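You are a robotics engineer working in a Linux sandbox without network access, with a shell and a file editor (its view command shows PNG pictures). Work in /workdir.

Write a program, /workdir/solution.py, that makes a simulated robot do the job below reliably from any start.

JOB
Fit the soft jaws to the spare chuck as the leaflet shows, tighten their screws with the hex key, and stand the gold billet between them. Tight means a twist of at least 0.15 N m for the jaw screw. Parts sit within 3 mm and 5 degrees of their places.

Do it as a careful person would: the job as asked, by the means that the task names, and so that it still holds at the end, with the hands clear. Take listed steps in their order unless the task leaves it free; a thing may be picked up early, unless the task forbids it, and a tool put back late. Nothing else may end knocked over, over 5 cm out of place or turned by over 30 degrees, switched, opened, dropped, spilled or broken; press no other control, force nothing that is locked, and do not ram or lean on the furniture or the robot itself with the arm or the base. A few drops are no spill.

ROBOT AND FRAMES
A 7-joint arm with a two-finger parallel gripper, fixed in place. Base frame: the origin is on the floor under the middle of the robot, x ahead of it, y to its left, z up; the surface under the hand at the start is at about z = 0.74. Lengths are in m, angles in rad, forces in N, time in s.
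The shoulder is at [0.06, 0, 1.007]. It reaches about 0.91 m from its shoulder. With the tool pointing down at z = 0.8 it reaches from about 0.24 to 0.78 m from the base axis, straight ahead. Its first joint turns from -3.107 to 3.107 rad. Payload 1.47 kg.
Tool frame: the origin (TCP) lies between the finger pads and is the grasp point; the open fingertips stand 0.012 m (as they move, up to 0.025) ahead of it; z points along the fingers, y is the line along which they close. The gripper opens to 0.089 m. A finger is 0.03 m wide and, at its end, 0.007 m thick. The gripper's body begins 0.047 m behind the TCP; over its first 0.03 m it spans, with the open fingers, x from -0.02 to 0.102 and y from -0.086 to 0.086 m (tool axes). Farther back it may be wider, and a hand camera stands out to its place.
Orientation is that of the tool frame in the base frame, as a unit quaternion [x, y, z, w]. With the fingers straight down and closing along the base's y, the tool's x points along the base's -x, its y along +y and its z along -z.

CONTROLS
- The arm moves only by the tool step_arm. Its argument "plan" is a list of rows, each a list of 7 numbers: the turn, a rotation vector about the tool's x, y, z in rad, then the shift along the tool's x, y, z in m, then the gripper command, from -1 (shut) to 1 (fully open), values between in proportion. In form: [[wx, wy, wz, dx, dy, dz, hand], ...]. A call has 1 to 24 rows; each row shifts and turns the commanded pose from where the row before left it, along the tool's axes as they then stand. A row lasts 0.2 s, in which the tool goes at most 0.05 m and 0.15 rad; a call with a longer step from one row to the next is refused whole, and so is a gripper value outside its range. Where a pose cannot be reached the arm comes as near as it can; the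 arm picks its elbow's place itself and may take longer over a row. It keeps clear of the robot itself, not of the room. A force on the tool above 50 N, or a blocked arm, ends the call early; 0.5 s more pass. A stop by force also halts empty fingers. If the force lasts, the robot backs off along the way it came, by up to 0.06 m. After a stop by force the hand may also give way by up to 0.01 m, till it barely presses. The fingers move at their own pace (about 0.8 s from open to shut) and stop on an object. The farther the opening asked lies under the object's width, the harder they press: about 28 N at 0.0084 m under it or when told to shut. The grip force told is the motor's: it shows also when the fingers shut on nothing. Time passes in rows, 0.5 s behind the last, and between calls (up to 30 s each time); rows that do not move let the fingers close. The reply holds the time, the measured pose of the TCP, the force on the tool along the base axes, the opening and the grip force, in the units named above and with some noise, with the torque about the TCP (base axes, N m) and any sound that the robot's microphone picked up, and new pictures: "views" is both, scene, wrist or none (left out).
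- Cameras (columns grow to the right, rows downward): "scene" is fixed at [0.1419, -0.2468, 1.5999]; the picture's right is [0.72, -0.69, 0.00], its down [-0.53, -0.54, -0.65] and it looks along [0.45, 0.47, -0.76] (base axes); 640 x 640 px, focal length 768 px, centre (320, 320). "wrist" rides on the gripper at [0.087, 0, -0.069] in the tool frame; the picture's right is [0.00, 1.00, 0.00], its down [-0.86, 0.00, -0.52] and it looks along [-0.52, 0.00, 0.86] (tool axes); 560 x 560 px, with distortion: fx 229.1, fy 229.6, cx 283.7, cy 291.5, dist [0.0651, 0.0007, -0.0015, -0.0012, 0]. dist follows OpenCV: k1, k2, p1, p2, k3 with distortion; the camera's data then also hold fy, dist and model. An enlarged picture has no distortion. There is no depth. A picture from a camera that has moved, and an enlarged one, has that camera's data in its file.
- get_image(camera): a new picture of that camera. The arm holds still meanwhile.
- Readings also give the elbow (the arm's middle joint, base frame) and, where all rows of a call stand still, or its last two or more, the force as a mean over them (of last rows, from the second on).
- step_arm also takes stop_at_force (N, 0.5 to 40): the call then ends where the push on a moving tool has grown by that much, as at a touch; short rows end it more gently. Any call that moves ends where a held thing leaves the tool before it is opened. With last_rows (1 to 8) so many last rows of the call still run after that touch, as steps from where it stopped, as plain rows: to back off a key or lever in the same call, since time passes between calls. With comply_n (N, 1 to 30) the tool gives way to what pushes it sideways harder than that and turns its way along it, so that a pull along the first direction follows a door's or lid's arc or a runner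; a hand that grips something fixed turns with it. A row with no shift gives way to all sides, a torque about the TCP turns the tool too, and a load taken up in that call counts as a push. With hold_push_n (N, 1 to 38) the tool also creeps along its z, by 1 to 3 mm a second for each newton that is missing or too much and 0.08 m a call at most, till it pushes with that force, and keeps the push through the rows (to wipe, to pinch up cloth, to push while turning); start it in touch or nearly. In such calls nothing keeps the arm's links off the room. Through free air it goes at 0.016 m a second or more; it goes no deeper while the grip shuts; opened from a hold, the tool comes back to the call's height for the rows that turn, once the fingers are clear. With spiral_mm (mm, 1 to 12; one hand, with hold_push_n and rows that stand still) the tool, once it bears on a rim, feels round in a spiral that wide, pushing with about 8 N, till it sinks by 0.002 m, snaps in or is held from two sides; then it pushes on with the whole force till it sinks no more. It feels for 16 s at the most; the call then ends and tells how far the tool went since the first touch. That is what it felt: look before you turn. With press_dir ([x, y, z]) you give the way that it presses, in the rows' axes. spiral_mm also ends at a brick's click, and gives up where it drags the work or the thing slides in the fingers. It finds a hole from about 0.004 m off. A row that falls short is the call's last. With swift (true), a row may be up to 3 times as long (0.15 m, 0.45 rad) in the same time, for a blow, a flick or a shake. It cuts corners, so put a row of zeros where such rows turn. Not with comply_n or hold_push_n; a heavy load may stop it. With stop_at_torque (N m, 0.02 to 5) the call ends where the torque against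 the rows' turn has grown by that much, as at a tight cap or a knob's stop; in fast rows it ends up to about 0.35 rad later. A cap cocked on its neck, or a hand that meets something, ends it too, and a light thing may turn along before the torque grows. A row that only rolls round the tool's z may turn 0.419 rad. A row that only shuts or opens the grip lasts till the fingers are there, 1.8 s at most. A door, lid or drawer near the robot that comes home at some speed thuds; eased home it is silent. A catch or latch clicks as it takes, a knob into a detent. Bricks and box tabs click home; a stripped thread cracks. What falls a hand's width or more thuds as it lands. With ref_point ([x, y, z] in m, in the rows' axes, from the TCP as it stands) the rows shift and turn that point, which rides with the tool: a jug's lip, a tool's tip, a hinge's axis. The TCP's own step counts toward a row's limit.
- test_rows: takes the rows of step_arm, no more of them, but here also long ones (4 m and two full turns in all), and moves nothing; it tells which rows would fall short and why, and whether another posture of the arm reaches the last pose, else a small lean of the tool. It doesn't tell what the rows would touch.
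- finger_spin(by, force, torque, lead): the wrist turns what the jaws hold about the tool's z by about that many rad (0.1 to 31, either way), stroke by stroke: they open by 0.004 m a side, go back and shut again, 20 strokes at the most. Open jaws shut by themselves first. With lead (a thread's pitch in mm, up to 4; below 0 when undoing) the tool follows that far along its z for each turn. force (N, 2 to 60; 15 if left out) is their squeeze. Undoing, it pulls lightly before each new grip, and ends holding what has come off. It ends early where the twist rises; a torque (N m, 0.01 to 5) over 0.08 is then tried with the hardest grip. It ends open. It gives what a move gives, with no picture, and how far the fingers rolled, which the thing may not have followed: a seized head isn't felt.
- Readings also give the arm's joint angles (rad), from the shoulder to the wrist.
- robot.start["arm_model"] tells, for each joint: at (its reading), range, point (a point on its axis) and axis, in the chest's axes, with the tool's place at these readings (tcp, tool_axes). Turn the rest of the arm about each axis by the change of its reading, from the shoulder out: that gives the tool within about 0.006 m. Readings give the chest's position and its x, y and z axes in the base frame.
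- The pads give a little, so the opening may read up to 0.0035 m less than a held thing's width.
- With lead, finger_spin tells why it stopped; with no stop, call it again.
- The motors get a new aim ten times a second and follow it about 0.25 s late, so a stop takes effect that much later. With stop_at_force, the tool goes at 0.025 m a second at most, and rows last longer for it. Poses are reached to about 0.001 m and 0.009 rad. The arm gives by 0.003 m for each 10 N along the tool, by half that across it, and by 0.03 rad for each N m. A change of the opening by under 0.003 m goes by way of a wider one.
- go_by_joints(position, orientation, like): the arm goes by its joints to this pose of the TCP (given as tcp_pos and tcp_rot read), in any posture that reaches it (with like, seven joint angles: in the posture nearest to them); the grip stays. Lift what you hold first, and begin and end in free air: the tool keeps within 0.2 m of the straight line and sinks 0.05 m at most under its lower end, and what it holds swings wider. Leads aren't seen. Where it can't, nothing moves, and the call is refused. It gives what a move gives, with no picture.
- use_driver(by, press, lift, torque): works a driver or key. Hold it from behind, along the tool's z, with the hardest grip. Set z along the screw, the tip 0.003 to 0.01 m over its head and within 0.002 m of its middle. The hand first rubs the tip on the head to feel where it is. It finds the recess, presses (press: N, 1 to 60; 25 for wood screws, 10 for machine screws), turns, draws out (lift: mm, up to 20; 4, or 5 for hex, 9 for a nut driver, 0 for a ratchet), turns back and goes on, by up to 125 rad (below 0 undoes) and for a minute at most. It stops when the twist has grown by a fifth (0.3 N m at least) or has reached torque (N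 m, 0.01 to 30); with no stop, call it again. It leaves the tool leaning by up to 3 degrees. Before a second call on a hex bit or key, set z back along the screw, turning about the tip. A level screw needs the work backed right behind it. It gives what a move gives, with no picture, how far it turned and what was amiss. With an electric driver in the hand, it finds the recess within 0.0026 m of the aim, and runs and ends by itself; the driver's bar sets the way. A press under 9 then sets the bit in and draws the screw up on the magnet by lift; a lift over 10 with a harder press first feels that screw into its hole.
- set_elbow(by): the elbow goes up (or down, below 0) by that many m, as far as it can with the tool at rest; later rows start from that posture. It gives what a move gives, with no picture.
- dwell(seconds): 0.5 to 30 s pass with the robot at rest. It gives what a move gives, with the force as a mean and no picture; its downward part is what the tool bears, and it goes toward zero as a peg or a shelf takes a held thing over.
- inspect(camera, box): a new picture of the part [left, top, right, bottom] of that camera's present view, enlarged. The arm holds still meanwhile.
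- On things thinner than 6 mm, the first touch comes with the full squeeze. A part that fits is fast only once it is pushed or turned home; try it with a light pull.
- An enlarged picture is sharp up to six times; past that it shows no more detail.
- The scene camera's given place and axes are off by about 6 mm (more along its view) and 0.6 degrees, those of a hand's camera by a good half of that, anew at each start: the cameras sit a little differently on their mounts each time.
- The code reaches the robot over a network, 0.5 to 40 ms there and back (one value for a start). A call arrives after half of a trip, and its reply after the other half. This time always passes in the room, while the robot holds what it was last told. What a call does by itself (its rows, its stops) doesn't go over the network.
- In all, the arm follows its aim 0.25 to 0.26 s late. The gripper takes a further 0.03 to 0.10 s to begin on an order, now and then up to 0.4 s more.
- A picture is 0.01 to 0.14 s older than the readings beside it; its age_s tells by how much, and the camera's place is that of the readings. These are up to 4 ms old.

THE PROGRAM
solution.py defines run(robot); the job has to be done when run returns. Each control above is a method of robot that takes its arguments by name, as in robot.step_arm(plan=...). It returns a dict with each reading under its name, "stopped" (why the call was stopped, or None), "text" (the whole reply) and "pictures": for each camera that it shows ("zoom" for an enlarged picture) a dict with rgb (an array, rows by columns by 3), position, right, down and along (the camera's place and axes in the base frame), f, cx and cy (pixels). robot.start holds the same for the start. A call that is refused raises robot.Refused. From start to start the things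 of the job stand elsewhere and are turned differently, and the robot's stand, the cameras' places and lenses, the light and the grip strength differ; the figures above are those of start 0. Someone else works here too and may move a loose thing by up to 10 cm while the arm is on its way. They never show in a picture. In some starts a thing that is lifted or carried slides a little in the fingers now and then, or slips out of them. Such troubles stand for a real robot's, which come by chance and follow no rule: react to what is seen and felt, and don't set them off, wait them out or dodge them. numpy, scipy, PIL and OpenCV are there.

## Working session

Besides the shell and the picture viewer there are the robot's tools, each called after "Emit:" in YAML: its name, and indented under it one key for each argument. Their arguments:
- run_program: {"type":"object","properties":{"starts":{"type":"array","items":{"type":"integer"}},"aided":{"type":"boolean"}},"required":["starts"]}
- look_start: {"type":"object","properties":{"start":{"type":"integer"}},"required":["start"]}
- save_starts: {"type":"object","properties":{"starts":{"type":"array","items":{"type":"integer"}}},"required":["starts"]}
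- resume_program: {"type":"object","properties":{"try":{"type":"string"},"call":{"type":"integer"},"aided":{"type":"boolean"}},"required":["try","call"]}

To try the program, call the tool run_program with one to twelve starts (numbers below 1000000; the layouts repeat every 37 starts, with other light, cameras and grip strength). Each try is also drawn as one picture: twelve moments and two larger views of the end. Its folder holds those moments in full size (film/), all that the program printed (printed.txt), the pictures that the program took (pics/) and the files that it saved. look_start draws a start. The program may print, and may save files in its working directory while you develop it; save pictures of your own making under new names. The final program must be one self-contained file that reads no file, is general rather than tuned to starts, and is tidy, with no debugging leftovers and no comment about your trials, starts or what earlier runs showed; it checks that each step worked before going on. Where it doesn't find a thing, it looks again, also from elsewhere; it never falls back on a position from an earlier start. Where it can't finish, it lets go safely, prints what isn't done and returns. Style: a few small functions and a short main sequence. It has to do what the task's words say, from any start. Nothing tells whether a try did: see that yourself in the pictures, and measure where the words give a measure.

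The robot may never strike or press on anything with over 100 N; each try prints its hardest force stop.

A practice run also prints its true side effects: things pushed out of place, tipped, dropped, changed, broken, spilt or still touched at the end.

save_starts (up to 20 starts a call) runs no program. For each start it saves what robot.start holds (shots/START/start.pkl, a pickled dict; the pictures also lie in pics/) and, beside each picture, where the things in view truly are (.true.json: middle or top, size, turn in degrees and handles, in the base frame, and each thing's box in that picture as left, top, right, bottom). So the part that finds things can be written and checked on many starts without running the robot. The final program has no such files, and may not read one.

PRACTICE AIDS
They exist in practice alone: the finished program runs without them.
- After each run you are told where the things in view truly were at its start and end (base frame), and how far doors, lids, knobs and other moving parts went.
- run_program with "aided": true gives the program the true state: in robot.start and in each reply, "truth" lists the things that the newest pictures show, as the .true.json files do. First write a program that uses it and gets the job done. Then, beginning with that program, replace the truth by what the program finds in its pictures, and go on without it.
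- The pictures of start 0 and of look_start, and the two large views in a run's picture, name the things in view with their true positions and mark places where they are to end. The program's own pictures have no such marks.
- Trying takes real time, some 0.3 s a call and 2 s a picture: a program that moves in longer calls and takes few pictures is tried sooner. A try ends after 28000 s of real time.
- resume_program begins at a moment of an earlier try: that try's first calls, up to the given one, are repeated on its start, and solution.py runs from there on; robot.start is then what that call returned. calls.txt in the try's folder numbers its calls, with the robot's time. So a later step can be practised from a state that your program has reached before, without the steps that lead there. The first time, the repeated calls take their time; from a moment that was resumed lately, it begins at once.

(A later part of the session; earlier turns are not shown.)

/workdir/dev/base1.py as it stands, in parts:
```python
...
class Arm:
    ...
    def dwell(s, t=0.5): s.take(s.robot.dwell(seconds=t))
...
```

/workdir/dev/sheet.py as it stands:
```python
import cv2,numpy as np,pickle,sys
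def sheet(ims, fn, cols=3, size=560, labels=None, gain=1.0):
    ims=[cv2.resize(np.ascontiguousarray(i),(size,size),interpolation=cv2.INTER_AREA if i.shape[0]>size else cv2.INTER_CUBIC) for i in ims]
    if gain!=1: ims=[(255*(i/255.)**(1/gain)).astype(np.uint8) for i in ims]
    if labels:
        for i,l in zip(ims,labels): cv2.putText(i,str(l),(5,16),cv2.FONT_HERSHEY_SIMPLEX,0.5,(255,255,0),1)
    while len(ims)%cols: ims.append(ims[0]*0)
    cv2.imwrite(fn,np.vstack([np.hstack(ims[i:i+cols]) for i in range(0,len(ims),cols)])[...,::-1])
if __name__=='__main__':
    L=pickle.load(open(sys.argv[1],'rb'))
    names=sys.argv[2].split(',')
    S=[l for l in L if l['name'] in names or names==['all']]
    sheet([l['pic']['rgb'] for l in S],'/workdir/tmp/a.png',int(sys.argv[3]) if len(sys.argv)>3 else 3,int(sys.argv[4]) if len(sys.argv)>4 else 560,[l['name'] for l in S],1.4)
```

View /workdir/tmp/a.png

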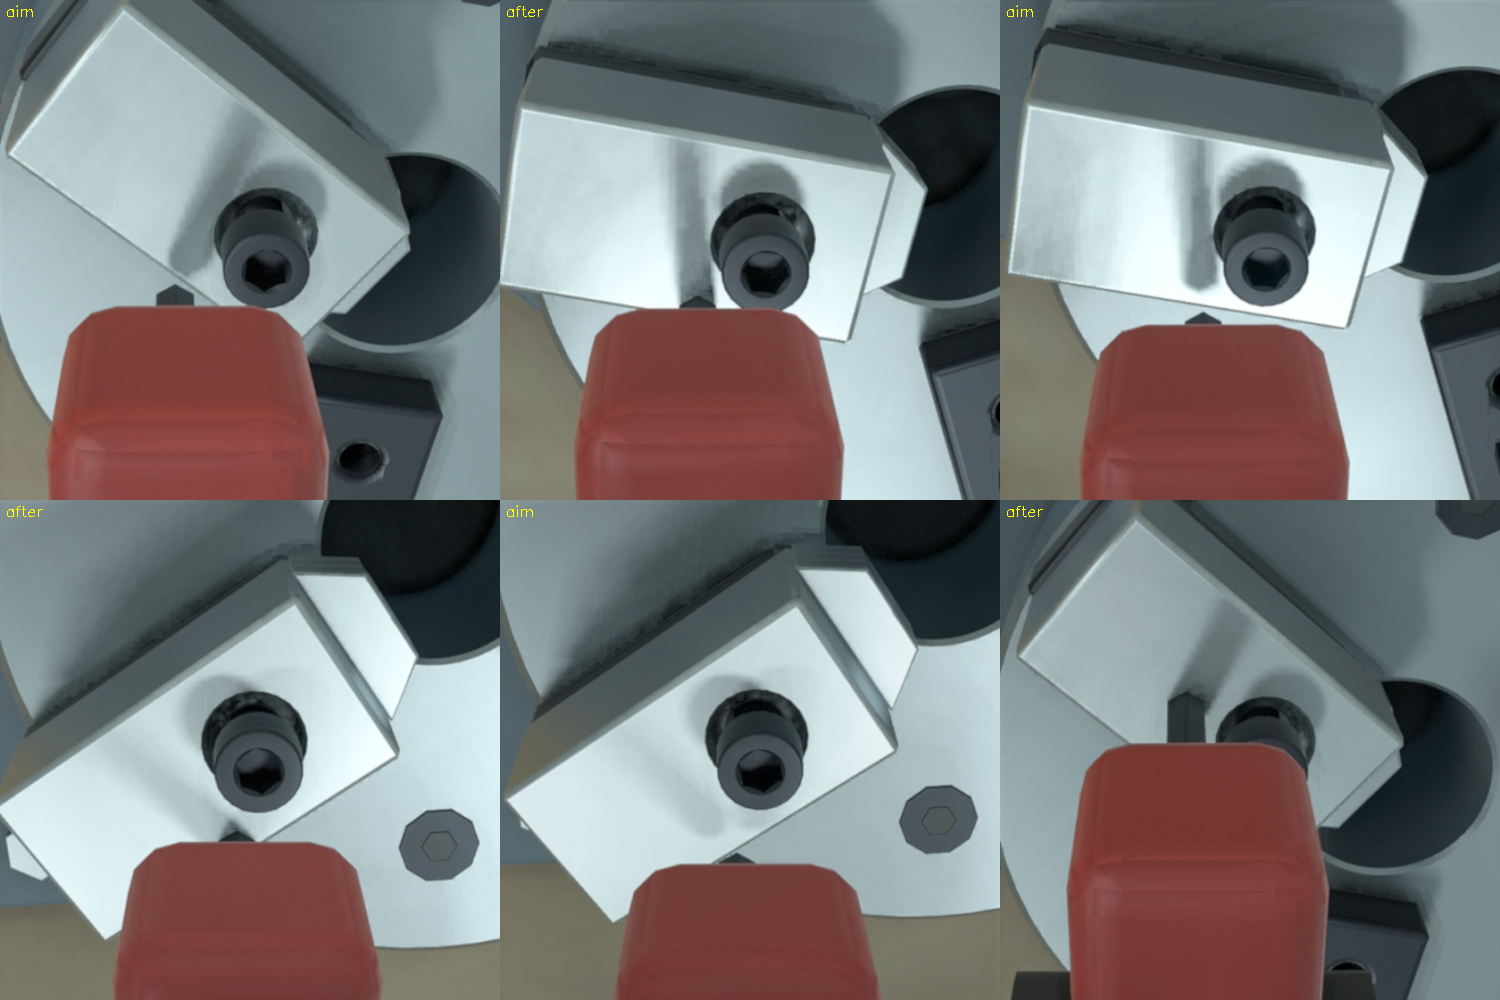

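```bash
mkdir -p /workdir/src && cd /workdir/src && cat > a_geometry.py <<'E'
"""Fit the soft jaws to the spare chuck, tighten their screws and stand the billet between them."""
from dataclasses import dataclass, field
from itertools import product

import cv2
import numpy as np
from numpy.linalg import inv, norm
from scipy.ndimage import gaussian_filter1d
from scipy.optimize import least_squares
from scipy.spatial.transform import Rotation


class Retry(Exception):
    """A step went wrong in a way that a fresh look may put right."""


class Unfinished(Exception):
    """The job cannot go on."""


# ---------------------------------------------------------------- geometry

def turn(vector):
    return Rotation.from_rotvec(vector).as_matrix()


def frame(position=(0, 0, 0), axes=np.eye(3)):
    pose = np.eye(4)
    pose[:3, :3], pose[:3, 3] = axes, position
    return pose


def upright(x=0.0, y=0.0, z=0.0, yaw=0.0):
    return frame([x, y, z], turn([0, 0, yaw]))


def screwed(shift=(0, 0, 0), rotation=(0, 0, 0)):
    return frame(shift, turn(rotation))


def raised(pose, height):
    return frame([0, 0, height]) @ pose


def carry(pose, points):
    return np.asarray(points) @ pose[:3, :3].T + pose[:3, 3]


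def heading(pose):
    return np.arctan2(pose[1, 0], pose[0, 0])


def apart(a, b):
    """Distance and angle between two poses."""
    return norm(a[:3, 3] - b[:3, 3]), Rotation.from_matrix(a[:3, :3].T @ b[:3, :3]).magnitude()


def pointing_down(yaw, tilt=0.0):
    """Tool axes with the camera towards yaw; a positive tilt lifts the camera."""
    return turn([0, 0, yaw]) @ np.diag([1.0, -1, -1]) @ turn([0, tilt, 0])


def rod(radius, z0, z1, x=0.0, count=32):
    a = np.arange(count) * 2 * np.pi / count
    return np.array([[x + radius * np.cos(t), radius * np.sin(t), z] for z in (z0, z1) for t in a])


def block(x0, x1, half, z0, z1, bevel=0.0):
    return np.array([[x + sx * bevel * (k != 0), sy * (half - bevel * (k != 1)), z + sz * bevel * (k != 2)]
                     for x, sx in ((x0, 1), (x1, -1)) for sy in (-1, 1) for z, sz in ((z0, 1), (z1, -1))
                     for k in range(3)])


def lattice(low, high, spacing):
    """Points on the faces of a box."""
    lines = [np.linspace(a, b, int(np.ceil(abs(b - a) / spacing)) + 1) for a, b in zip(low, high)]
    points = np.stack(np.meshgrid(*lines), -1).reshape(-1, 3)
    return points[((points == low) | (points == high)).any(1)]


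E
cat > b_arm.py <<'E'
# ---------------------------------------------------------------- the arm

SHOULDER = np.array([0.06, 0.0, 1.007])
REACH = 0.645
TWIST = 2.8
OPEN = 0.089


def fingertip(gap):
    """How far the fingertips stand ahead of the TCP at this opening."""
    return np.sqrt(0.055 ** 2 - (gap / 2 - 0.0085) ** 2) - 0.030


def to_polar(poses):
    """Bearing, radius, height, twist and the two parts of the lean of tool poses, as seen from the shoulder."""
    x, y, z = (poses[:, :3, 3] - SHOULDER * [1, 1, 0]).T
    bearing = np.arctan2(y, x)
    axes = turn(np.outer(-bearing, [0, 0, 1])) @ poses[:, :3, :3]
    hinge = np.cross([0, 0, -1], axes[:, :, 2])
    lean = hinge / np.sinc(np.arccos(np.clip(-axes[:, 2, 2], -0.99, 1)) / np.pi)[:, None]
    level = turn(-lean) @ axes
    return np.c_[bearing, np.hypot(x, y), z, np.arctan2(level[:, 1, 0], level[:, 0, 0]), lean[:, :2]]


def from_polar(row):
    bearing, radius, z, twist, *lean = row
    return upright(*SHOULDER[:2], 0, bearing) @ frame([radius, 0, z], turn([*lean, 0]) @ pointing_down(twist))


def stretch(poses):
    """How far the wrist is from the shoulder at these tool poses."""
    along = poses[:, :3, 2]
    forearm = poses[:, :3, 3] - 0.2468 * along - SHOULDER
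    across = forearm - along * (forearm * along).sum(1, keepdims=True)
    return norm(forearm - 0.076 * across / norm(across, axis=1, keepdims=True), axis=1)


def reachable(poses):
    polar = to_polar(poses)
    return (stretch(poses) < REACH) & (np.abs(polar[:, 3]) < TWIST - 0.5 * np.abs(polar[:, 4])) & (polar[:, 1] > 0.27)


def line(start, end, step):
    """Poses along the straight way from start to end, one for each row."""
    distance, angle = apart(start, end)
    count = int(max(distance / step, angle / 0.1)) + 1
    rotation = Rotation.from_matrix(start[:3, :3].T @ end[:3, :3]).as_rotvec()
    return [frame(start[:3, 3] + s * (end - start)[:3, 3], start[:3, :3] @ turn(s * rotation))
            for s in np.arange(1, count + 1) / count]


def sweep(corners):
    """Poses along a way round the shoulder through these polar corners, one for each row."""
    path = []
    for a, b in zip(corners, corners[1:]):
        d = b - a
        length = norm([d[0] * max(a[1], b[1]), d[1], d[2]])
        count = int(max(length / 0.04, (abs(d[0]) + norm(d[3:])) / 0.125)) + 1
        path += [from_polar(a + d * s / count) for s in range(1, count + 1)]
    return np.array(path)


class Arm:
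    """Keeps track of the measured pose and of the commanded one, from which the rows count."""

    def __init__(self, robot):
        self.robot, self.hand, self.mount = robot, 1.0, np.eye(4)
        self.note(robot.start)
        self.aim = self.pose
        self.lens = robot.start["pictures"]["wrist"]
        self.camera = inv(self.pose) @ View(self.lens).pose

    def note(self, reply):
        self.reply, self.gap, self.joints = reply, reply["finger_gap"], reply["joint angles"]
        self.pose = frame(reply["tcp_pos"], Rotation.from_quat(reply["tcp_rot"]).as_matrix())

    def act(self, control, **arguments):
        """Call a control that leaves the tool at a place of its own choosing."""
        self.note(getattr(self.robot, control)(**arguments))
        self.aim = self.pose

    def follow(self, path, **limits):
        """Go through these poses; False if the arm was stopped or fell short."""
        for first in range(0, len(path), 24):
            rows = []
            for pose in path[first:first + 24]:
                step, self.aim = inv(self.aim) @ pose, pose
                rows.append([*Rotation.from_matrix(step[:3, :3]).as_rotvec().tolist(), *step[:3, 3].tolist(), self.hand])
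            self.note(self.robot.step_arm(plan=rows, **limits))
            distance, angle = apart(self.pose, self.aim)
            if self.reply["stopped"] or distance > 0.008 or angle > 0.04:
                self.aim = self.pose
                return False
        return True

    def move(self, pose, step=0.03, **limits):
        return self.follow(line(self.aim, pose, step), **limits)

    def settle(self, pose, within=0.0004):
        """Go to a pose and take out what the joints miss it by."""
        self.move(pose)
        for _ in range(12):
            miss = (pose - self.pose)[:3, 3]
            twist = Rotation.from_matrix(self.pose[:3, :3].T @ pose[:3, :3]).as_rotvec()
            if norm(miss * [1, 1, 0.5]) < within and norm(twist) < 0.01:
                break
            self.move(frame(0.7 * miss) @ self.aim @ screwed(rotation=0.5 * twist))

    def grip(self, gap):
        self.hand = float(np.clip(2 * gap / OPEN - 1, -1, 1))
        self.note(self.robot.step_arm(plan=[[0, 0, 0, 0, 0, 0, self.hand]]))

    def photograph(self, box):
        self.note(self.robot.dwell(seconds=0.5))
        return View(self.robot.inspect(camera="wrist", box=box)["pictures"]["zoom"], self.mount)

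    def look_at(self, points, margin):
        """An enlarged picture of these points and of a margin round them."""
        local = carry(inv(self.pose @ self.camera), points)
        pixels = local[:, :2] / local[:, 2:] * self.lens["f"] + [self.lens["cx"], self.lens["cy"]]
        edge = len(self.lens["rgb"]) - 1
        half = np.clip(np.ptp(pixels, axis=0).max() / 2 + margin * self.lens["f"] / local[:, 2].mean(), 46, edge / 2)
        middle = np.clip((pixels.min(0) + pixels.max(0)) / 2, half, edge - half)
        return self.photograph([int(v) for v in (*(middle - half), *(middle + half))])

    def viewpoint(self, point, axes, distance):
        """The tool pose from which the camera has this point ahead of the fingers, at this distance."""
        return frame(point - axes @ (self.camera[:3, 3] + distance * np.array([-0.22, 0, 0.975])), axes)


E
cat > c_vision.py <<'E'
# ---------------------------------------------------------------- seeing

class View:
    """A picture without distortion, and the camera that took it."""

    def __init__(self, picture, mount=np.eye(4)):
        self.rgb = cv2.GaussianBlur(picture["rgb"].astype(np.float32), (0, 0), 0.7)
        axes = np.stack([picture["right"], picture["down"], picture["along"]], 1)
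        self.told = frame(picture["position"], Rotation.from_matrix(axes).as_matrix())
        self.pose = self.told @ mount
        self.focal, self.centre = picture["f"], np.array([picture["cx"], picture["cy"]])
        self.tints = {}

    def project(self, points):
        local = (np.asarray(points) - self.pose[:3, 3]) @ self.pose[:3, :3]
        return local[..., :2] / np.maximum(local[..., 2:], 0.001) * self.focal + self.centre

    def point_at(self, pixel, z):
        ray = self.pose[:3, :3] @ [*(pixel - self.centre) / self.focal, 1]
        return self.pose[:3, 3] + ray * (z - self.pose[2, 3]) / ray[2]

    def grain(self, point):
        """Metres for each pixel at a point."""
        return max((point - self.pose[:3, 3]) @ self.pose[:3, 2], 0.02) / self.focal

    def tint(self, name):
        """A picture of ratios, so that its steps depend neither on brightness nor on colour cast."""
        if name not in self.tints:
            r, g, b = np.log(self.rgb + 12).transpose(2, 0, 1)
            light = (r + g + b) / 3
            self.tints[name] = {"dark": -light, "either": light, "gold": g - b, "red": r - g,
                                "steel": b - r + light / 2}[name]
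        return self.tints[name]


def sample(image, pixels):
    pixels = (pixels - 0.5).astype(np.float32)
    return cv2.remap(image, pixels[..., 0], pixels[..., 1], cv2.INTER_LINEAR,
                     borderMode=cv2.BORDER_CONSTANT, borderValue=np.nan)


def rim(pixels, spacing):
    """Points along the hull of these pixels, as blends of them, and the outward normals there."""
    a = cv2.convexHull(pixels.astype(np.float32), returnPoints=False)[:, 0]
    b = np.roll(a, -1)
    length = norm(pixels[b] - pixels[a], axis=1) + 1e-9
    ends = np.cumsum(length)
    count = int(np.clip(ends[-1] / spacing, 16, 120))
    at = (np.arange(count) + 0.5) * ends[-1] / count
    side = np.searchsorted(ends, at)
    share = ((ends[side] - at) / length[side])[:, None]
    unit = np.eye(len(pixels))
    normal = ((pixels[b] - pixels[a]) / length[:, None])[side] @ [[0, -1], [1, 0]]
    return share * unit[a[side]] + (1 - share) * unit[b[side]], normal


def outlines(view, shapes, spacing=5.0):
    """For each convex shape (corners, tint) the part of its rim that borders on none of the others."""
    pixels = [view.project(corners) for corners, _ in shapes]
    rims = [rim(p, spacing) for p in pixels]
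    for k, (blend, normal) in enumerate(rims):
        free = np.ones(len(blend), bool)
        for j, (other, outward) in enumerate(rims):
            if j != k and "either" not in (shapes[k][1], shapes[j][1]):
                beyond = (blend @ pixels[k] + 1.5 * normal)[:, None] - other @ pixels[j]
                free &= (beyond * outward).sum(2).max(1) > 0
        if free.any():
            yield k, blend[free], normal[free]


def find_steps(view, tint, pixels, normal, reach):
    """Offset and strength of the sharpest step in a tint along each normal."""
    offsets = np.arange(-np.ceil(reach) - 3, np.ceil(reach) + 3.1, 0.5)
    tangent = normal @ [[0, 1], [-1, 0]]
    profile = np.mean([sample(view.tint(tint), (pixels + t * tangent)[:, None] + offsets[:, None] * normal[:, None])
                       for t in (-1.5, 0, 1.5)], 0)
    slope = np.nan_to_num(-2 * gaussian_filter1d(profile, 1.5, axis=1, order=1, mode="nearest", truncate=3))
    slope = np.abs(slope) if tint == "either" else slope
    liking = np.exp(-0.5 * (offsets / reach) ** 2) * (np.abs(offsets) <= reach + 0.5)
    best = np.clip(np.argmax(slope * liking, 1), 1, len(offsets) - 2)
    before, peak, after = (slope[np.arange(len(best)), best + d] for d in (-1, 0, 1))
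    shift = np.clip(0.5 * (after - before) / np.maximum(2 * peak - before - after, 1e-6), -1, 1)
    return offsets[best] + 0.5 * shift, peak


def fit(views, shapes_at, spread, reaches, mount_at=None):
    """The parameters that lay the outlines of shapes_at(x) on edges, and the share of the outlines that finds one.

    The parameters start at zero and are expected within spread; mount_at(x) also lets the camera's mount vary.
    """
    spread = np.asarray(spread, float)

    def misses(x):
        for view in views if mount_at else ():
            view.pose = view.told @ mount_at(x)
        shapes = shapes_at(x)
        return np.concatenate([((view.project(blend @ shapes[k][0]) - edge) * normal).sum(1) * grain
                               for view, k, blend, normal, edge, grain in edges])

    x = np.zeros(len(spread))
    for reach in reaches:
        shapes, edges, weights, slack = shapes_at(x), [], [], []
        for view in views:
            for k, blend, normal in outlines(view, shapes):
                corners, tint = shapes[k]
                grain, pixels = view.grain(corners.mean(0)), view.project(blend @ corners)
                offset, strength = find_steps(view, tint, pixels, normal, max(reach / grain, 1.5))
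                edges.append((view, k, blend, normal, pixels + offset[:, None] * normal, grain))
                weights += list(np.clip((strength - 0.005) / 0.015, 0, 1))
                slack += [max(0.0005, grain)] * len(pixels)
        x = least_squares(lambda x: np.r_[misses(x) * weights, 0.0003 * x / spread], x, x_scale=spread,
                          loss="cauchy", f_scale=max(reach / 4, 0.00015), max_nfev=10).x
        share = np.mean((np.abs(misses(x)) < slack) * weights)
    return x, share


def contrast(view, shapes, shifts, width):
    """How well the shapes stand out from what lies round them, for each of these shifts of their place."""
    scores = []
    for k, blend, normal in outlines(view, shapes, 8.0):
        corners, tint = shapes[k]
        pixels = view.project(blend @ corners + shifts[:, None])
        across = normal * max(width / view.grain(corners.mean(0)), 1.3)
        step = sample(view.tint(tint), pixels - across) - sample(view.tint(tint), pixels + across)
        scores.append(np.tanh(np.nan_to_num(np.abs(step) if tint == "either" else step) / 0.2))
    return np.hstack(scores).mean(1)


def search(view, candidates, span, width):
    """The candidate thing that stands out best when shifted by up to span, and its contrast."""
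    steps = np.arange(-span, span + width / 2, width)
    shifts = np.array([[x, y, 0] for x in steps for y in steps])
    scores = np.array([contrast(view, thing.shapes(), shifts, width) for thing in candidates])
    best, shift = np.unravel_index(scores.argmax(), scores.shape)
    return candidates[best].moved(*shifts[shift]), scores.max()


def refine(views, thing, reaches=(0.002, 0.001, 0.0005)):
    """The thing shifted and turned on its support to match the views, and the share of its outline that does."""
    x, share = fit(views, lambda x: thing.moved(x[0], x[1], 0, x[2]).shapes(), [0.005, 0.005, 0.2], reaches)
    return thing.moved(x[0], x[1], 0, x[2]), share


E
cd ../dev; cat meas2.py | head -50; cat ba0.py | head -60
```

```text
from vis0 import *
import pickle,time
from sheet import sheet
np.set_printoptions(suppress=True,precision=2,linewidth=160)
L={l['name']:l for l in pickle.load(open('../runs/007_start0/log.pkl','rb'))}
views=[View(L[f'c{i}']['pic']) for i in range(11)]
def chuck(x):
    T=upright(*x[6:10]); rb,db,r0,r1,hw,h,rbore=x[10:17]; out=[]
    for k in range(3):
        S=T@upright(0,0,0,k*2*np.pi/3)
        out.append((carry(S,ring(-rb,0,0,db)),'dark',True))
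        out.append((carry(S,block(r0,r1,hw,0,h,0.0008)),'dark',True))
    return out
x=np.r_[np.array([-1.72,-0.92,3.4,0.32,0.35,2.03])/1000,0.64,0.1699,0.8057,0, 0.058,0.0077,0.027,0.0815,0.014,0.014,0.02]
t=time.time()
x,q,f=fit(views,chuck,x,[0.002,0.001,0.0005],mount=lambda x:nudge(x[:6]))
print(x*1000,q,time.time()-t)
M=nudge(x[:6]); T=upright(*x[6:10])
ims=[draw(views[i],chuck(x)) for i in (3,10)]
def pocket(y):
    out=[]
    for k in range(3):
        S=T@upright(0,0,0,k*2*np.pi/3)
        out.append((carry(S,ring(y[0],0,y[1],y[2])),'dark',False))
        out.append((carry(S,block(y[3],y[4],y[5],y[1],y[1])),'dark',True))
    return out
y,q,f=fit(views,pocket,[0.04,0.014,0.005,0.0515,0.0745,0.0065],[0.001,0.0005]); print(y*1000,q)
ims.append(draw(views[5],pocket(y)))
jv=[View(L[n]['pic'],M) for n in ('jaw0','jaw1','jaw2')]
def jaw(y):
    S=upright(y[0],y[1],y[2],y[3])
    return [(carry(S,ring(0,0,0,y[4])),'light',False),(carry(S,block(y[5],y[6],y[7],0,0)),'light',True),(carry(S,ring(0,0,y[8],y[9])),'light',False),
            (carry(S,[[y[10],y[11],y[12]],[y[10],-y[11],y[12]],[-0.017,0.0145,y[12]],[-0.017,-0.0145,y[12]]]),'light',True)]
y,q,f=fit(jv,jaw,[0.6283,0.327,0.77,0.3,0.008,-0.0167,0.0395,0.0145,-0.006,0.0045,-0.027,0.0075,-0.014],[0.002,0.001,0.0005]); print(y*1000,q)
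ims+= [draw(v,jaw(y)) for v in jv]
v=View(L['key0']['pic'],M)
key=lambda y:[(carry(upright(y[0],y[1],0.74,y[2]),block(-0.011,0.011,y[3],0,0.018,y[4])),'gold',True)]
y,q,f=fit([v],key,[0.555,0.365,np.radians(71),0.006,0.001],[0.002,0.001,0.0005]); print('key',y*1000,q); ims.append(draw(v,key(y)))
v=View(L['screw0']['pic'],M)
scr=lambda y:[(np.r_[ring(y[0],y[1],y[2],0.0065),ring(y[0],y[1],y[3],0.0065)],'dark',True)]
y,q,f=fit([v],scr,[0.545,-0.023,0.789,0.781],[0.002,0.001,0.0005]); print('screw',y*1000,q); ims.append(draw(v,scr(y)))
v=View(L['hex']['pic'],M)
hx=lambda y:[(carry(upright(y[0],y[1],0.862,y[2]),block(-0.04,0.04,0.009,-y[3],0,y[4])),'red',True)]
y,q,f=fit([v],hx,[0.713,-0.227,np.radians(-117),0.018,0.002],[0.003,0.001,0.0005]); print('hex',y*1000,q); ims.append(draw(v,hx(y)))
sheet(ims,'../tmp/a.png',3,560)
from base0 import *
from scipy.optimize import least_squares
L=pickle.load(open('../runs/007_start0/log.pkl','rb'))
L=[l for l in L if l['name'][0]=='c']
def ortho(pic,c,z,half,res):
    n=int(2*half/res); g=(np.arange(n)-(n-1)/2)*res
    X,Y=np.meshgrid(c[0]+g,c[1]+g)
    uv=project(pic,np.stack([X.ravel(),Y.ravel(),np.full(X.size,z)],1)).reshape(n,n,2).astype(np.float32)
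    return cv2.remap(pic['rgb'],uv[...,0]-0.5,uv[...,1]-0.5,cv2.INTER_LINEAR),X,Y
obs=[];ims=[]
for i,l in enumerate(L):
    pic=l['pic']; z=0.80
    im,X,Y=ortho(pic,[0.64,0.18],z,0.09,0.0002)
    ims.append(im)
    g=im.astype(float).mean(2)
    for k,ang in enumerate(np.radians([60,180,300])):
        c=np.array([0.64,0.169])+0.061*np.array([np.cos(ang),np.sin(ang)])
        for rad in (0.016,0.012,0.012):
            m=np.hypot(X-c[0],Y-c[1])<rad
            lo,hi=np.percentile(g[m],[8,80])
            b=((g<(lo+hi)/2)&m).astype(np.uint8)
            n,lab,st,ce=cv2.connectedComponentsWithStats(b)
            j=1+np.argmax(st[1:,4]); mm=lab==j
            from scipy.ndimage import binary_fill_holes
            mm=binary_fill_holes(mm)
            c=np.array([X[mm].mean(),Y[mm].mean()])
        d=2*np.sqrt(mm.sum()/np.pi)*0.2
        if 0: print(i,k,np.round(c*1000,1),round(d,2))
        if 15<d<17.2: obs.append((i,k,project(pic,[*c,z])[0]))
from sheet import sheet
sheet(ims[:12],'../tmp/a.png',4,400)
# mount nominal
for l in L[:0]:
    pic=l['pic']; Rc=np.stack([pic['right'],pic['down'],pic['along']],1)
    print(np.round(l['R'].T@(pic['position']-l['p']),4), np.round((l['R'].T@Rc).ravel(),4),pic['f'])
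def corr(pic,x):
    Rc=np.stack([pic['right'],pic['down'],pic['along']],1)
    p=dict(pic); p['position']=pic['position']+Rc@x[:3]; Rc=Rc@Rot.from_rotvec(x[3:6]).as_matrix()
    p['right'],p['down'],p['along']=Rc.T
    return p
def res(x,extra=False):
    out=[]
    for i,k,uv in obs:
        p=corr(L[i]['pic'],x); P=x[6+3*k:9+3*k]
        if extra: p['f']=p['f']*(1+x[15])
        out.append((project(p,P)[0]-uv)/p['f']*np.linalg.norm(P-p['position'])*1000)
    return np.concatenate(out)
x0=np.r_[np.zeros(6),np.concatenate([[0.64+0.061*np.cos(a),0.18+0.061*np.sin(a),0.8] for a in np.radians([60,180,300])]),0]
for extra in (False,True):
    r=least_squares(res,x0,args=(extra,),loss='soft_l1',f_scale=0.2)
    print(np.round(r.x[:6]*1000,2),np.round(r.x[6:15].reshape(3,3)*1000,2),r.x[15]); print('rms',np.sqrt(np.mean(r.fun**2)))
    if not extra:
      for (i,k,uv),e in zip(obs,res(r.x).reshape(-1,2)): print(i,k,np.round(e,2),end=' | ')
```

```bash
cd /workdir/src && cat > d_things.py <<'E'
# ---------------------------------------------------------------- the things of the job

# Heights over the chuck's face and distances from its middle.
TABLE, MASTER_TOP, KEY_FOOT, STEP, JAW_TOP = -0.066, 0.014, 0.006, 0.028, 0.044
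SCREW_LOOSE, SCREW_HOME = 0.0123, 0.0045
HOLE, POCKET = 0.040, 0.063


@dataclass(frozen=True, eq=False)
class Kind:
    """A sort of thing: convex parts in its own frame (z up, origin at its foot), each with the tint that marks it."""
    name: str
    parts: list
    turns: int = 1            # how many turns about z look alike; 0 if it is round
    hold: tuple = ()          # corners of the box that the pads are to cover
    stand: tuple = ()         # radius and height of the stand in whose hole it is kept


@dataclass(frozen=True, eq=False)
class Thing:
    kind: Kind
    pose: np.ndarray
    sunk: float = 0.0         # how much of its foot is hidden in a hole

    def corners(self):
        return carry(self.pose, np.vstack([corners for corners, _ in self.kind.parts]))

    def middle(self):
        corners = self.corners()
        return (corners.min(0) + corners.max(0)) / 2

    def moved(self, x, y, z=0.0, yaw=0.0):
        pivot = self.middle()
        return Thing(self.kind, upright(*pivot + [x, y, z], yaw) @ frame(-pivot) @ self.pose, self.sunk)

    def shapes(self):
        """What a camera can make out. Bright steel mirrors the bench in all faces but the upper ones."""
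        up = np.round(self.pose[2, :3] / np.abs(self.pose[2, :3]).max() * 0.501)
        shapes = []
        for corners, tint in self.kind.parts:
            if tint == "steel":
                corners = corners[corners @ up > (corners @ up).max() - 0.0002]
            if len(corners) > 3 and (tint != "either" or up[2] > 0):
                shapes.append((carry(self.pose, np.maximum(corners, [-1, -1, self.sunk or -1])), tint))
        return shapes


def threefold(corners, tint):
    return [(carry(upright(yaw=k * 2 * np.pi / 3), corners), tint) for k in range(3)]


NOSE = np.array([[x, side * y, z] for x, y in ((-0.027, 0.008), (-0.017, 0.0146)) for side in (-1, 1) for z in (0, 0.014)])
CHUCK = Kind("chuck", threefold(block(0.0262, 0.0815, 0.014, 0, MASTER_TOP, 0.0008), "dark")
             + threefold(rod(0.0076, 0, 0, -0.058), "dark"), 3)
LEAFLET = Kind("leaflet", [(np.array([[x, y, x * 1.6] for x in (0, 0.08) for y in (-0.21, 0.21)]), "pale")])
KEY = Kind("key", [(block(-0.011, 0.011, 0.006, 0, 0.018, 0.0014), "gold")], 2,
           ((-0.011, -0.006, 0.002), (0.011, 0.006, 0.018)))
JAW = Kind("soft jaw", [(block(-0.0167, 0.0397, 0.0147, 0, 0.030), "steel"), (NOSE, "steel"),
                        (rod(0.008, 0.030, 0.030), "either")], 1,
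           ((-0.017, -0.015, 0.010), (0.040, 0.015, 0.030)))
SCREW = Kind("screw", [(rod(0.0064, 0.035, 0.0428), "dark"), (rod(0.0039, 0, 0.035), "dark")], 0,
             ((-0.0065, -0.0065, 0.035), (0.0065, 0.0065, 0.043)), (0.034, 0.028))
HEX_KEY = Kind("hex key", [(block(-0.04, 0.04, 0.009, 0.097, 0.116, 0.003), "red"), (rod(0.003, 0, 0.097), "dark")], 2,
               ((-0.04, -0.009, 0.097), (0.04, 0.009, 0.116)), (0.045, 0.040))
BILLET = Kind("billet", [(np.r_[rod(0.022, 0.001, 0.059), rod(0.021, 0, 0.060)], "gold")], 0,
              ((-0.022, -0.022, 0.030), (0.022, 0.022, 0.060)))


E
sed -i 's/"steel": b - r + light \/ 2}/"steel": b - r + light \/ 2, "pale": b - r}/' c_vision.py
cat > f_find.py <<'E'
# ---------------------------------------------------------------- finding the chuck

def spot_chuck(view, height):
    """Where the chuck's pattern of dark jaws matches a picture best, and how well."""
    grid = np.stack(np.meshgrid(*[np.arange(-0.9, 0.9, 0.002)] * 2, [height]), -1)[:, :, 0] + SHOULDER * [1, 1, 0]
    plan = sample(view.tint("dark"), view.project(grid))
    plan = np.nan_to_num(plan, nan=np.nanmedian(plan))
    x, y = np.meshgrid(*[np.arange(-30, 31) * 0.002] * 2)
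    found = []
    for yaw in np.radians(np.arange(0, 120, 6)):
        dark = np.hypot(x, y) < 0.019
        for a in yaw + np.radians([0, 120, 240]):
            u, v = x * np.cos(a) + y * np.sin(a), y * np.cos(a) - x * np.sin(a)
            dark |= (u > 0.026) & (np.abs(v) < 0.015) | (np.hypot(u + 0.058, v) < 0.0075)
        match = cv2.matchTemplate(plan, cv2.GaussianBlur(dark.astype(np.float32), (0, 0), 1.2), cv2.TM_CCOEFF_NORMED)
        _, score, _, (column, row) = cv2.minMaxLoc(match)
        found.append((score, upright(*grid[row + 30, column + 30], yaw)))
    return max(found, key=lambda f: f[0])


def bearing_of(point):
    return np.arctan2(point[1] - SHOULDER[1], point[0] - SHOULDER[0])


def calibrate(arm, chuck):
    """Measure the chuck and the camera's mount together, from several sides."""
    views = []
    for twist, tilt, distance in ((0, 0.2, 0.3), (0, 0.7, 0.18), (-2, 0, 0.18), (-0.7, -0.1, 0.18), (0.8, 0, 0.17), (2.1, 0, 0.18)):
        middle = chuck.pose[:3, 3]
        goal = arm.viewpoint(middle, pointing_down(bearing_of(middle) + twist, tilt), distance)
        arm.follow(sweep([arm.polar(), to_polar(goal[None])[0]]))
        if not views:
            arm.act("set_elbow", by=0.2)
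        views.append(arm.look_at(chuck.corners(), 0.005 if views else 0.04))
        if len(views) == 1:
            chuck, _ = search(views[0], [chuck.moved(0, 0, 0, yaw) for yaw in np.arange(-0.15, 0.16, 0.03)], 0.03, 0.002)

    def mount_at(x):
        return screwed(x[:3], x[3:6])
    x, share = fit(views, lambda x: chuck.moved(*x[6:]).shapes(), [0.005] * 3 + [0.01] * 3 + [0.01] * 3 + [0.1],
                   (0.005, 0.004, 0.002, 0.001, 0.0005), mount_at)
    arm.mount = mount_at(x)
    return chuck.moved(*x[6:]), share


E
python3 - <<'E'
s=open('b_arm.py').read()
s=s.replace('''    def follow(self, path''','''    def polar(self):
        """The commanded pose in polar terms, with the twist on the side that the last joint is on."""
        row = to_polar(self.aim[None])[0]
        row[3] += 2 * np.pi * np.round((-self.joints[6] - row[3]) / (2 * np.pi))
        return row

    def follow(self, path''')
open('b_arm.py','w').write(s)
E
cat > ../dev/dbg.py <<'E'

# ================= debug layer (development only) =================
import pickle, time as _time
np.set_printoptions(suppress=True, precision=2, linewidth=200)
LOG = []
class Spy:
    def __init__(self, robot):
        self._r = robot; self.start = robot.start; self.Refused = robot.Refused; self.n = 0; self.last = robot.start
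    def __getattr__(self, name):
        f = getattr(self._r, name)
        def call(**kw):
            r = f(**kw); self.n += 1
            if 'tcp_pos' in r: self.last = r
            if r.get('pictures'):
                pic = dict(list(r['pictures'].values())[0]); rgb = pic.pop('rgb')
                LOG.append(dict(n=self.n, pic=pic, png=cv2.imencode('.png', rgb)[1], truth=r.get('truth'), tcp=self.last['tcp_pos'], rot=self.last['tcp_rot'], gap=self.last['finger_gap'], t=self.last['t']))
                with open('log.pkl', 'ab') as fh: pickle.dump(LOG[-1], fh)
            odd = {k: v for k, v in r.items() if k.startswith(('heard', 'out of', 'turned', 'the tool went'))}
            st = r.get('stopped')
            if odd or (st and 'as was asked' not in st):
                print(f'   [{self.n} t={r.get("t")} {name}]', st or '', odd or '', 'p', r.get('tcp_pos'), 'gap', r.get('finger_gap'))
            return r
        return call
E
cat > ../dev/exp.py <<'E'
def run(robot):
    t0 = _time.time()
    robot = Spy(robot); arm = Arm(robot)
    score, pose = spot_chuck(View(robot.start['pictures']['scene']), 0.812)
    chuck = Thing(CHUCK, raised(pose, -0.006))
    chuck, share = calibrate(arm, chuck)
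    print('chuck', score, chuck.pose[:3, 3] * 1000, np.degrees(heading(chuck.pose)), share, 'mount', arm.mount[:3, 3] * 1000, Rotation.from_matrix(arm.mount[:3, :3]).as_rotvec() * 1000, arm.joints, arm.reply['t'])
    C = chuck.pose[:3, 3]; b = bearing_of(C)
    ahead = min(heading(chuck.pose) + np.arange(3) * 2 * np.pi / 3, key=lambda a: -np.cos(a - b))
    F = upright(*C, ahead)
    for y in (0.24, 0, -0.26):
        P = carry(F, [0, y, TABLE])
        goal = arm.viewpoint(P, pointing_down(ahead, 0.3), 0.42)
        ok = arm.follow(sweep([arm.polar(), to_polar(goal[None])[0]]))
        print(ok, stretch(goal[None]), arm.joints)
        arm.photograph([114, 10, 454, 350])
    pickle.dump((arm.mount, F), open('cal.pkl', 'wb'))
    print('t', arm.reply['t'], 'real', _time.time() - t0, _time.ctime(t0))
E
cat > ../dev/build.sh <<'E'
#!/bin/bash
cd /workdir
cat src/[a-z]_*.py dev/dbg.py "${1:-dev/exp.py}" > solution.py && python3 -m py_compile solution.py
E
chmod +x ../dev/build.sh; ../dev/build.sh
```

```text
(no output)
```

Emit:
run_program:
  starts: [0,3,7,23]
  aided: true

```text
start 0: the program ran to its end; ended at 45 s after 29 calls; force stops 0; side effects: none; picture: runs/016_start0/film.png
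truly, at the start (base frame, m): brass drive key middle [0.555, 0.365, 0.749], turned -109.0 degrees; soft jaw middle [0.635, 0.329, 0.755], turned 17.0 degrees; brass drive key middle [0.461, 0.37, 0.749], turned -32.0 degrees; soft jaw middle [0.806, 0.417, 0.755], turned -2.0 degrees; brass drive key middle [0.713, 0.339, 0.749], turned -1.0 degrees; soft jaw middle [0.661, 0.432, 0.755], turned 13.0 degrees; anodized setting billet middle [0.716, -0.028, 0.77], turned -66.0 degrees; jaw screw middle [0.545, -0.023, 0.767], turned -67.0 degrees; jaw screw middle [0.564, -0.065, 0.767], turned -67.0 degrees; jaw screw middle [0.582, -0.107, 0.767], turned -67.0 degrees
truly, at the end (base frame, m): brass drive key middle [0.555, 0.365, 0.749], turned -109.0 degrees; soft jaw middle [0.635, 0.329, 0.755], turned 17.0 degrees; brass drive key middle [0.461, 0.37, 0.749], turned -32.0 degrees; soft jaw middle [0.806, 0.417, 0.755], turned -2.0 degrees; brass drive key middle [0.713, 0.339, 0.749], turned -1.0 degrees; soft jaw middle [0.661, 0.432, 0.755], turned 13.0 degrees; anodized setting billet middle [0.716, -0.028, 0.77], turned -66.0 degrees; jaw screw middle [0.545, -0.023, 0.767], turned -67.0 degrees; jaw screw middle [0.564, -0.065, 0.767], turned -67.0 degrees; jaw screw middle [0.582, -0.107, 0.767], turned -67.0 degrees; red-handled hex key middle [0.713, -0.227, 0.804], turned -117.0 degrees; screw rack middle [0.564, -0.065, 0.754], turned -67.0 degrees; key holder middle [0.713, -0.227, 0.76], turned -117.0 degrees
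   [2 t=7.0 set_elbow]  {'out of reach, approached as far as the arm can': 'row 1'} p [0.5749, 0.1572, 1.0202] gap 0.0886
chuck 0.8792298436164856 [639.89 170.   805.69] -0.44988103851492267 0.8382389 mount [-1.27 -0.23  2.67] [ 2.16 -5.56  9.14] [0.0, 0.614, 0.302, 1.365, -0.185, 1.189, -2.059] 28.7
True [0.58] [0.745, 0.387, 0.033, 1.323, -0.236, 1.22, 0.843]
True [0.46] [0.478, -0.103, -0.103, 1.953, -0.14, 1.011, 0.442]
True [0.44] [0.309, -0.225, -0.469, 2.059, -0.061, 0.988, -0.131]
t 45.0 real 41.33694291114807 Mon Dec 21 19:17:23 2026

start 3: the program ran to its end; ended at 45 s after 30 calls; force stops 0; side effects: none; picture: runs/016_start3/film.png
truly, at the start (base frame, m): brass drive key middle [0.504, 0.186, 0.749], turned -40.0 degrees; soft jaw middle [0.735, 0.214, 0.755], turned 10.0 degrees; brass drive key middle [0.466, 0.228, 0.749], turned -1.0 degrees; soft jaw middle [0.718, 0.323, 0.755], turned 11.0 degrees; brass drive key middle [0.652, 0.284, 0.749], turned 29.0 degrees; soft jaw middle [0.641, 0.405, 0.755], turned -179.0 degrees; anodized setting billet middle [0.726, -0.112, 0.77], turned 40.0 degrees; jaw screw middle [0.494, -0.105, 0.767], turned -62.0 degrees; jaw screw middle [0.515, -0.145, 0.767], turned -62.0 degrees; jaw screw middle [0.537, -0.186, 0.767], turned -62.0 degrees
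truly, at the end (base frame, m): brass drive key middle [0.504, 0.186, 0.749], turned -40.0 degrees; soft jaw middle [0.735, 0.214, 0.755], turned 10.0 degrees; brass drive key middle [0.466, 0.228, 0.749], turned -1.0 degrees; soft jaw middle [0.718, 0.323, 0.755], turned 11.0 degrees; brass drive key middle [0.652, 0.284, 0.749], turned 29.0 degrees; soft jaw middle [0.641, 0.405, 0.755], turned -179.0 degrees; anodized setting billet middle [0.726, -0.112, 0.77], turned 40.0 degrees; jaw screw middle [0.494, -0.105, 0.767], turned -62.0 degrees; jaw screw middle [0.515, -0.145, 0.767], turned -62.0 degrees; jaw screw middle [0.537, -0.186, 0.767], turned -62.0 degrees; red-handled hex key middle [0.721, -0.207, 0.804], turned -113.0 degrees; screw rack middle [0.515, -0.145, 0.754], turned -62.0 degrees; key holder middle [0.721, -0.207, 0.76], turned -113.0 degrees
   [3 t=7.9 set_elbow]  {'out of reach, approached as far as the arm can': 'row 1'} p [0.5792, 0.0551, 1.0205] gap 0.0889
chuck 0.888044536113739 [639.84  70.46 805.62] 0.3081621579516564 0.91617125 mount [4.41 1.48 2.56] [-0.37  2.1  -8.42] [-0.183, 0.546, 0.325, 1.478, -0.185, 1.143, -2.047] 29.1
True [0.52] [0.431, 0.136, 0.225, 1.676, -0.234, 1.103, 0.724]
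True [0.44] [0.183, -0.188, -0.019, 2.049, -0.058, 0.986, 0.182]
True [0.47] [-0.044, -0.073, -0.363, 1.92, 0.112, 1.021, -0.463]
t 44.9 real 40.22800064086914 Mon Dec 21 19:17:24 2026

start 7: the program ran to its end; ended at 46 s after 30 calls; force stops 0; side effects: none; picture: runs/016_start7/film.png
truly, at the start (base frame, m): brass drive key middle [0.403, -0.364, 0.749], turned -112.0 degrees; soft jaw middle [0.443, -0.581, 0.755], turned -67.0 degrees; brass drive key middle [0.518, -0.516, 0.749], turned -93.0 degrees; soft jaw middle [0.484, -0.703, 0.755], turned -105.0 degrees; brass drive key middle [0.502, -0.572, 0.749], turned 41.0 degrees; soft jaw middle [0.597, -0.492, 0.755], turned -108.0 degrees; anodized setting billet middle [0.042, -0.573, 0.77], turned 157.0 degrees; jaw screw middle [0.097, -0.372, 0.767], turned -152.0 degrees; jaw screw middle [0.056, -0.394, 0.767], turned -152.0 degrees; jaw screw middle [0.016, -0.416, 0.767], turned -152.0 degrees
truly, at the end (base frame, m): brass drive key middle [0.403, -0.364, 0.749], turned -112.0 degrees; soft jaw middle [0.443, -0.581, 0.755], turned -67.0 degrees; brass drive key middle [0.518, -0.516, 0.749], turned -93.0 degrees; soft jaw middle [0.484, -0.703, 0.755], turned -105.0 degrees; brass drive key middle [0.502, -0.572, 0.749], turned 41.0 degrees; soft jaw middle [0.597, -0.492, 0.755], turned -108.0 degrees; anodized setting billet middle [0.042, -0.573, 0.77], turned 157.0 degrees; jaw screw middle [0.097, -0.372, 0.767], turned -152.0 degrees; jaw screw middle [0.056, -0.394, 0.767], turned -152.0 degrees; jaw screw middle [0.016, -0.416, 0.767], turned -152.0 degrees; screw rack middle [0.056, -0.394, 0.754], turned -152.0 degrees; red-handled hex key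 middle [-0.084, -0.68, 0.804], turned 158.0 degrees; key holder middle [-0.084, -0.68, 0.76], turned 158.0 degrees
   [3 t=7.6 set_elbow]  {'out of reach, approached as far as the arm can': 'row 1'} p [0.2497, -0.4886, 1.0204] gap 0.0888
chuck 0.8256621360778809 [ 270.08 -539.58  805.55] 29.82562647503807 0.89752376 mount [1.3  1.05 1.38] [-1.14  2.82 -1.09] [-1.78, 0.616, 0.686, 1.487, -0.401, 1.183, -1.932] 29.3
True [0.58] [-0.956, 0.414, 0.347, 1.295, -0.391, 1.288, 1.002]
True [0.45] [-1.326, -0.169, 0.237, 2.019, -0.112, 1.021, 0.531]
True [0.41] [-1.51, -0.339, -0.169, 2.192, -0.019, 0.99, -0.099]
t 45.7 real 40.33295154571533 Mon Dec 21 19:17:25 2026

start 23: the program ran to its end; ended at 44 s after 28 calls; force stops 0; side effects: none; picture: runs/016_start23/film.png
truly, at the start (base frame, m): brass drive key middle [0.513, -0.028, 0.749], turned 21.0 degrees; soft jaw middle [0.647, 0.051, 0.755], turned -22.0 degrees; brass drive key middle [0.526, 0.096, 0.749], turned 3.0 degrees; soft jaw middle [0.813, 0.11, 0.755], turned -32.0 degrees; brass drive key middle [0.507, 0.048, 0.749], turned -13.0 degrees; soft jaw middle [0.788, 0.182, 0.755], turned -169.0 degrees; anodized setting billet middle [0.669, -0.301, 0.77], turned 84.0 degrees; jaw screw middle [0.499, -0.328, 0.767], turned -89.0 degrees; jaw screw middle [0.499, -0.374, 0.767], turned -89.0 degrees; jaw screw middle [0.5, -0.42, 0.767], turned -89.0 degrees; screw rack middle [0.499, -0.374, 0.754], turned -89.0 degrees; red-handled hex key middle [0.575, -0.537, 0.804], turned -110.0 degrees
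truly, at the end (base frame, m): brass drive key middle [0.513, -0.028, 0.749], turned 21.0 degrees; soft jaw middle [0.647, 0.051, 0.755], turned -22.0 degrees; brass drive key middle [0.526, 0.096, 0.749], turned 3.0 degrees; soft jaw middle [0.813, 0.11, 0.755], turned -32.0 degrees; brass drive key middle [0.507, 0.048, 0.749], turned -13.0 degrees; soft jaw middle [0.788, 0.182, 0.755], turned -169.0 degrees; anodized setting billet middle [0.669, -0.301, 0.77], turned 84.0 degrees; jaw screw middle [0.499, -0.328, 0.767], turned -89.0 degrees; jaw screw middle [0.499, -0.374, 0.767], turned -89.0 degrees; jaw screw middle [0.5, -0.42, 0.767], turned -89.0 degrees; red-handled hex key middle [0.575, -0.537, 0.804], turned -110.0 degrees; screw rack middle [0.499, -0.374, 0.754], turned -89.0 degrees; key holder middle [0.575, -0.537, 0.76], turned -110.0 degrees
   [2 t=7.1 set_elbow]  {'out of reach, approached as far as the arm can': 'row 1'} p [0.5661, -0.1037, 1.0207] gap 0.0889
chuck 0.8171984553337097 [ 639.9  -130.34  805.78] 0.11770742525316474 0.9078893 mount [-1.03  0.62  4.2 ] [ 7.62 -3.81 -0.82] [-0.353, 0.564, 0.087, 1.426, -0.052, 1.157, -2.133] 28.8
True [0.45] [0.068, -0.173, 0.166, 2.03, -0.044, 0.995, 0.255]
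True [0.45] [-0.126, -0.143, -0.164, 2.0, 0.079, 1.004, -0.328]
True [0.57] [-0.456, 0.354, -0.368, 1.396, 0.358, 1.223, -0.885]
t 44.3 real 40.21581983566284 Mon Dec 21 19:17:23 2026
```

```bash
cd /workdir/dev && cat > lib.py <<'E'
import glob, pickle, sys, time
for f in sorted(glob.glob('/workdir/src/[a-z]_*.py')): exec(compile(open(f).read(), f, 'exec'))
sys.path.insert(0,'/workdir/dev')
from sheet import sheet
np.set_printoptions(suppress=True, precision=2, linewidth=200)
def load(run):
    out=[]
    with open(f'/workdir/runs/{run}/log.pkl','rb') as fh:
        while True:
            try: l=pickle.load(fh)
            except EOFError: break
            if 'png' in l: l['pic']['rgb']=cv2.imdecode(l.pop('png'),1)
            out.append(l)
    return out
def draw(view, shapes, gain=1.3, im=None, col=(255,0,255)):
    if im is None: im = (255 * (np.clip(view.rgb,0,255) / 255) ** (1 / gain)).astype(np.uint8).copy()
    for k,b,n in outlines(view, shapes):
        for u, v in view.project(b @ shapes[k][0]):
            if 0 <= u < im.shape[1]-1 and 0 <= v < im.shape[0]: im[int(v), int(u):int(u)+2] = col
    return im
E
cat > t.py <<'E'
from lib import *
ims=[]
for r in ('016_start0','016_start3','016_start7','016_start23'):
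    L=load(r); M,F=pickle.load(open(f'../runs/{r}/cal.pkl','rb'))
    views=[View(l['pic']) for l in L[:6]]
    chuck=Thing(CHUCK,F); t=time.time()
    for it in range(3):
        ma=lambda x: M@screwed(x[:3],x[3:6])
        x,sh=fit(views,lambda x:chuck.moved(*x[6:]).shapes(),[0.005]*3+[0.01]*3+[0.01]*3+[0.1],(0.001,0.0005),ma)
        M=ma(x); chuck=chuck.moved(*x[6:])
        print(r,chuck.pose[:3,3]*1000,np.degrees(heading(chuck.pose)).round(2),M[:3,3]*1000,Rotation.from_matrix(M[:3,:3]).as_rotvec()*1000,sh,time.time()-t)
    if r=='016_start0': ims+=[draw(v,chuck.shapes()) for v in views]
    if r in('016_start0','016_start7'): ims+=[l['pic']['rgb'] for l in L[6:]]
sheet(ims,'../tmp/a.png',3,560)
E
python3 t.py
```

```text
016_start0 [639.9  170.05 805.33] -1.32 [-0.91 -0.41  2.74] [  1.9  -11.68  22.09] 0.88713235 0.9600565433502197
016_start0 [639.89 170.   805.68] -0.52 [-1.26 -0.22  2.69] [ 2.23 -5.97 10.29] 0.84620154 1.9088401794433594
016_start0 [639.89 170.   805.69] -0.49 [-1.27 -0.22  2.68] [ 2.21 -5.77  9.75] 0.83740216 2.7666447162628174
016_start3 [640.19  70.64 804.95] -0.47 [2.18 0.5  1.75] [ 5.78 -7.57 -1.38] 0.31866315 1.035104513168335
016_start3 [639.56  70.56 805.96] -4.66 [ 2.77  0.29 -0.5 ] [ -3.93 -28.96  62.56] 0.36881512 2.09385085105896
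016_start3 [638.94  70.86 806.64] -10.95 [ 3.61 -0.09 -1.41] [-11.22 -65.46 163.6 ] 0.38728136 3.082860231399536
016_start7 [ 270.3  -539.65  805.32] -91.69 [0.87 0.54 0.9 ] [-2.55 -5.21 25.51] 0.72831887 0.9726037979125977
016_start7 [ 270.08 -539.58  805.55] -90.18 [1.3  1.05 1.38] [-1.14  2.81 -1.07] 0.8962017 1.8913490772247314
016_start7 [ 270.08 -539.58  805.55] -90.16 [1.3  1.05 1.38] [-1.13  2.88 -1.26] 0.8980014 2.6641952991485596
016_start23 [ 639.93 -130.32  805.78] 0.67 [-1.24  0.66  3.89] [ 7.51  0.8  -8.43] 0.8490086 0.9649786949157715
016_start23 [ 639.9  -130.34  805.78] 0.15 [-1.04  0.62  4.2 ] [ 7.59 -3.57 -1.31] 0.9078893 1.8637809753417969
016_start23 [ 639.9  -130.34  805.78] 0.12 [-1.03  0.62  4.2 ] [ 7.62 -3.79 -0.86] 0.9078893 2.6763083934783936
```

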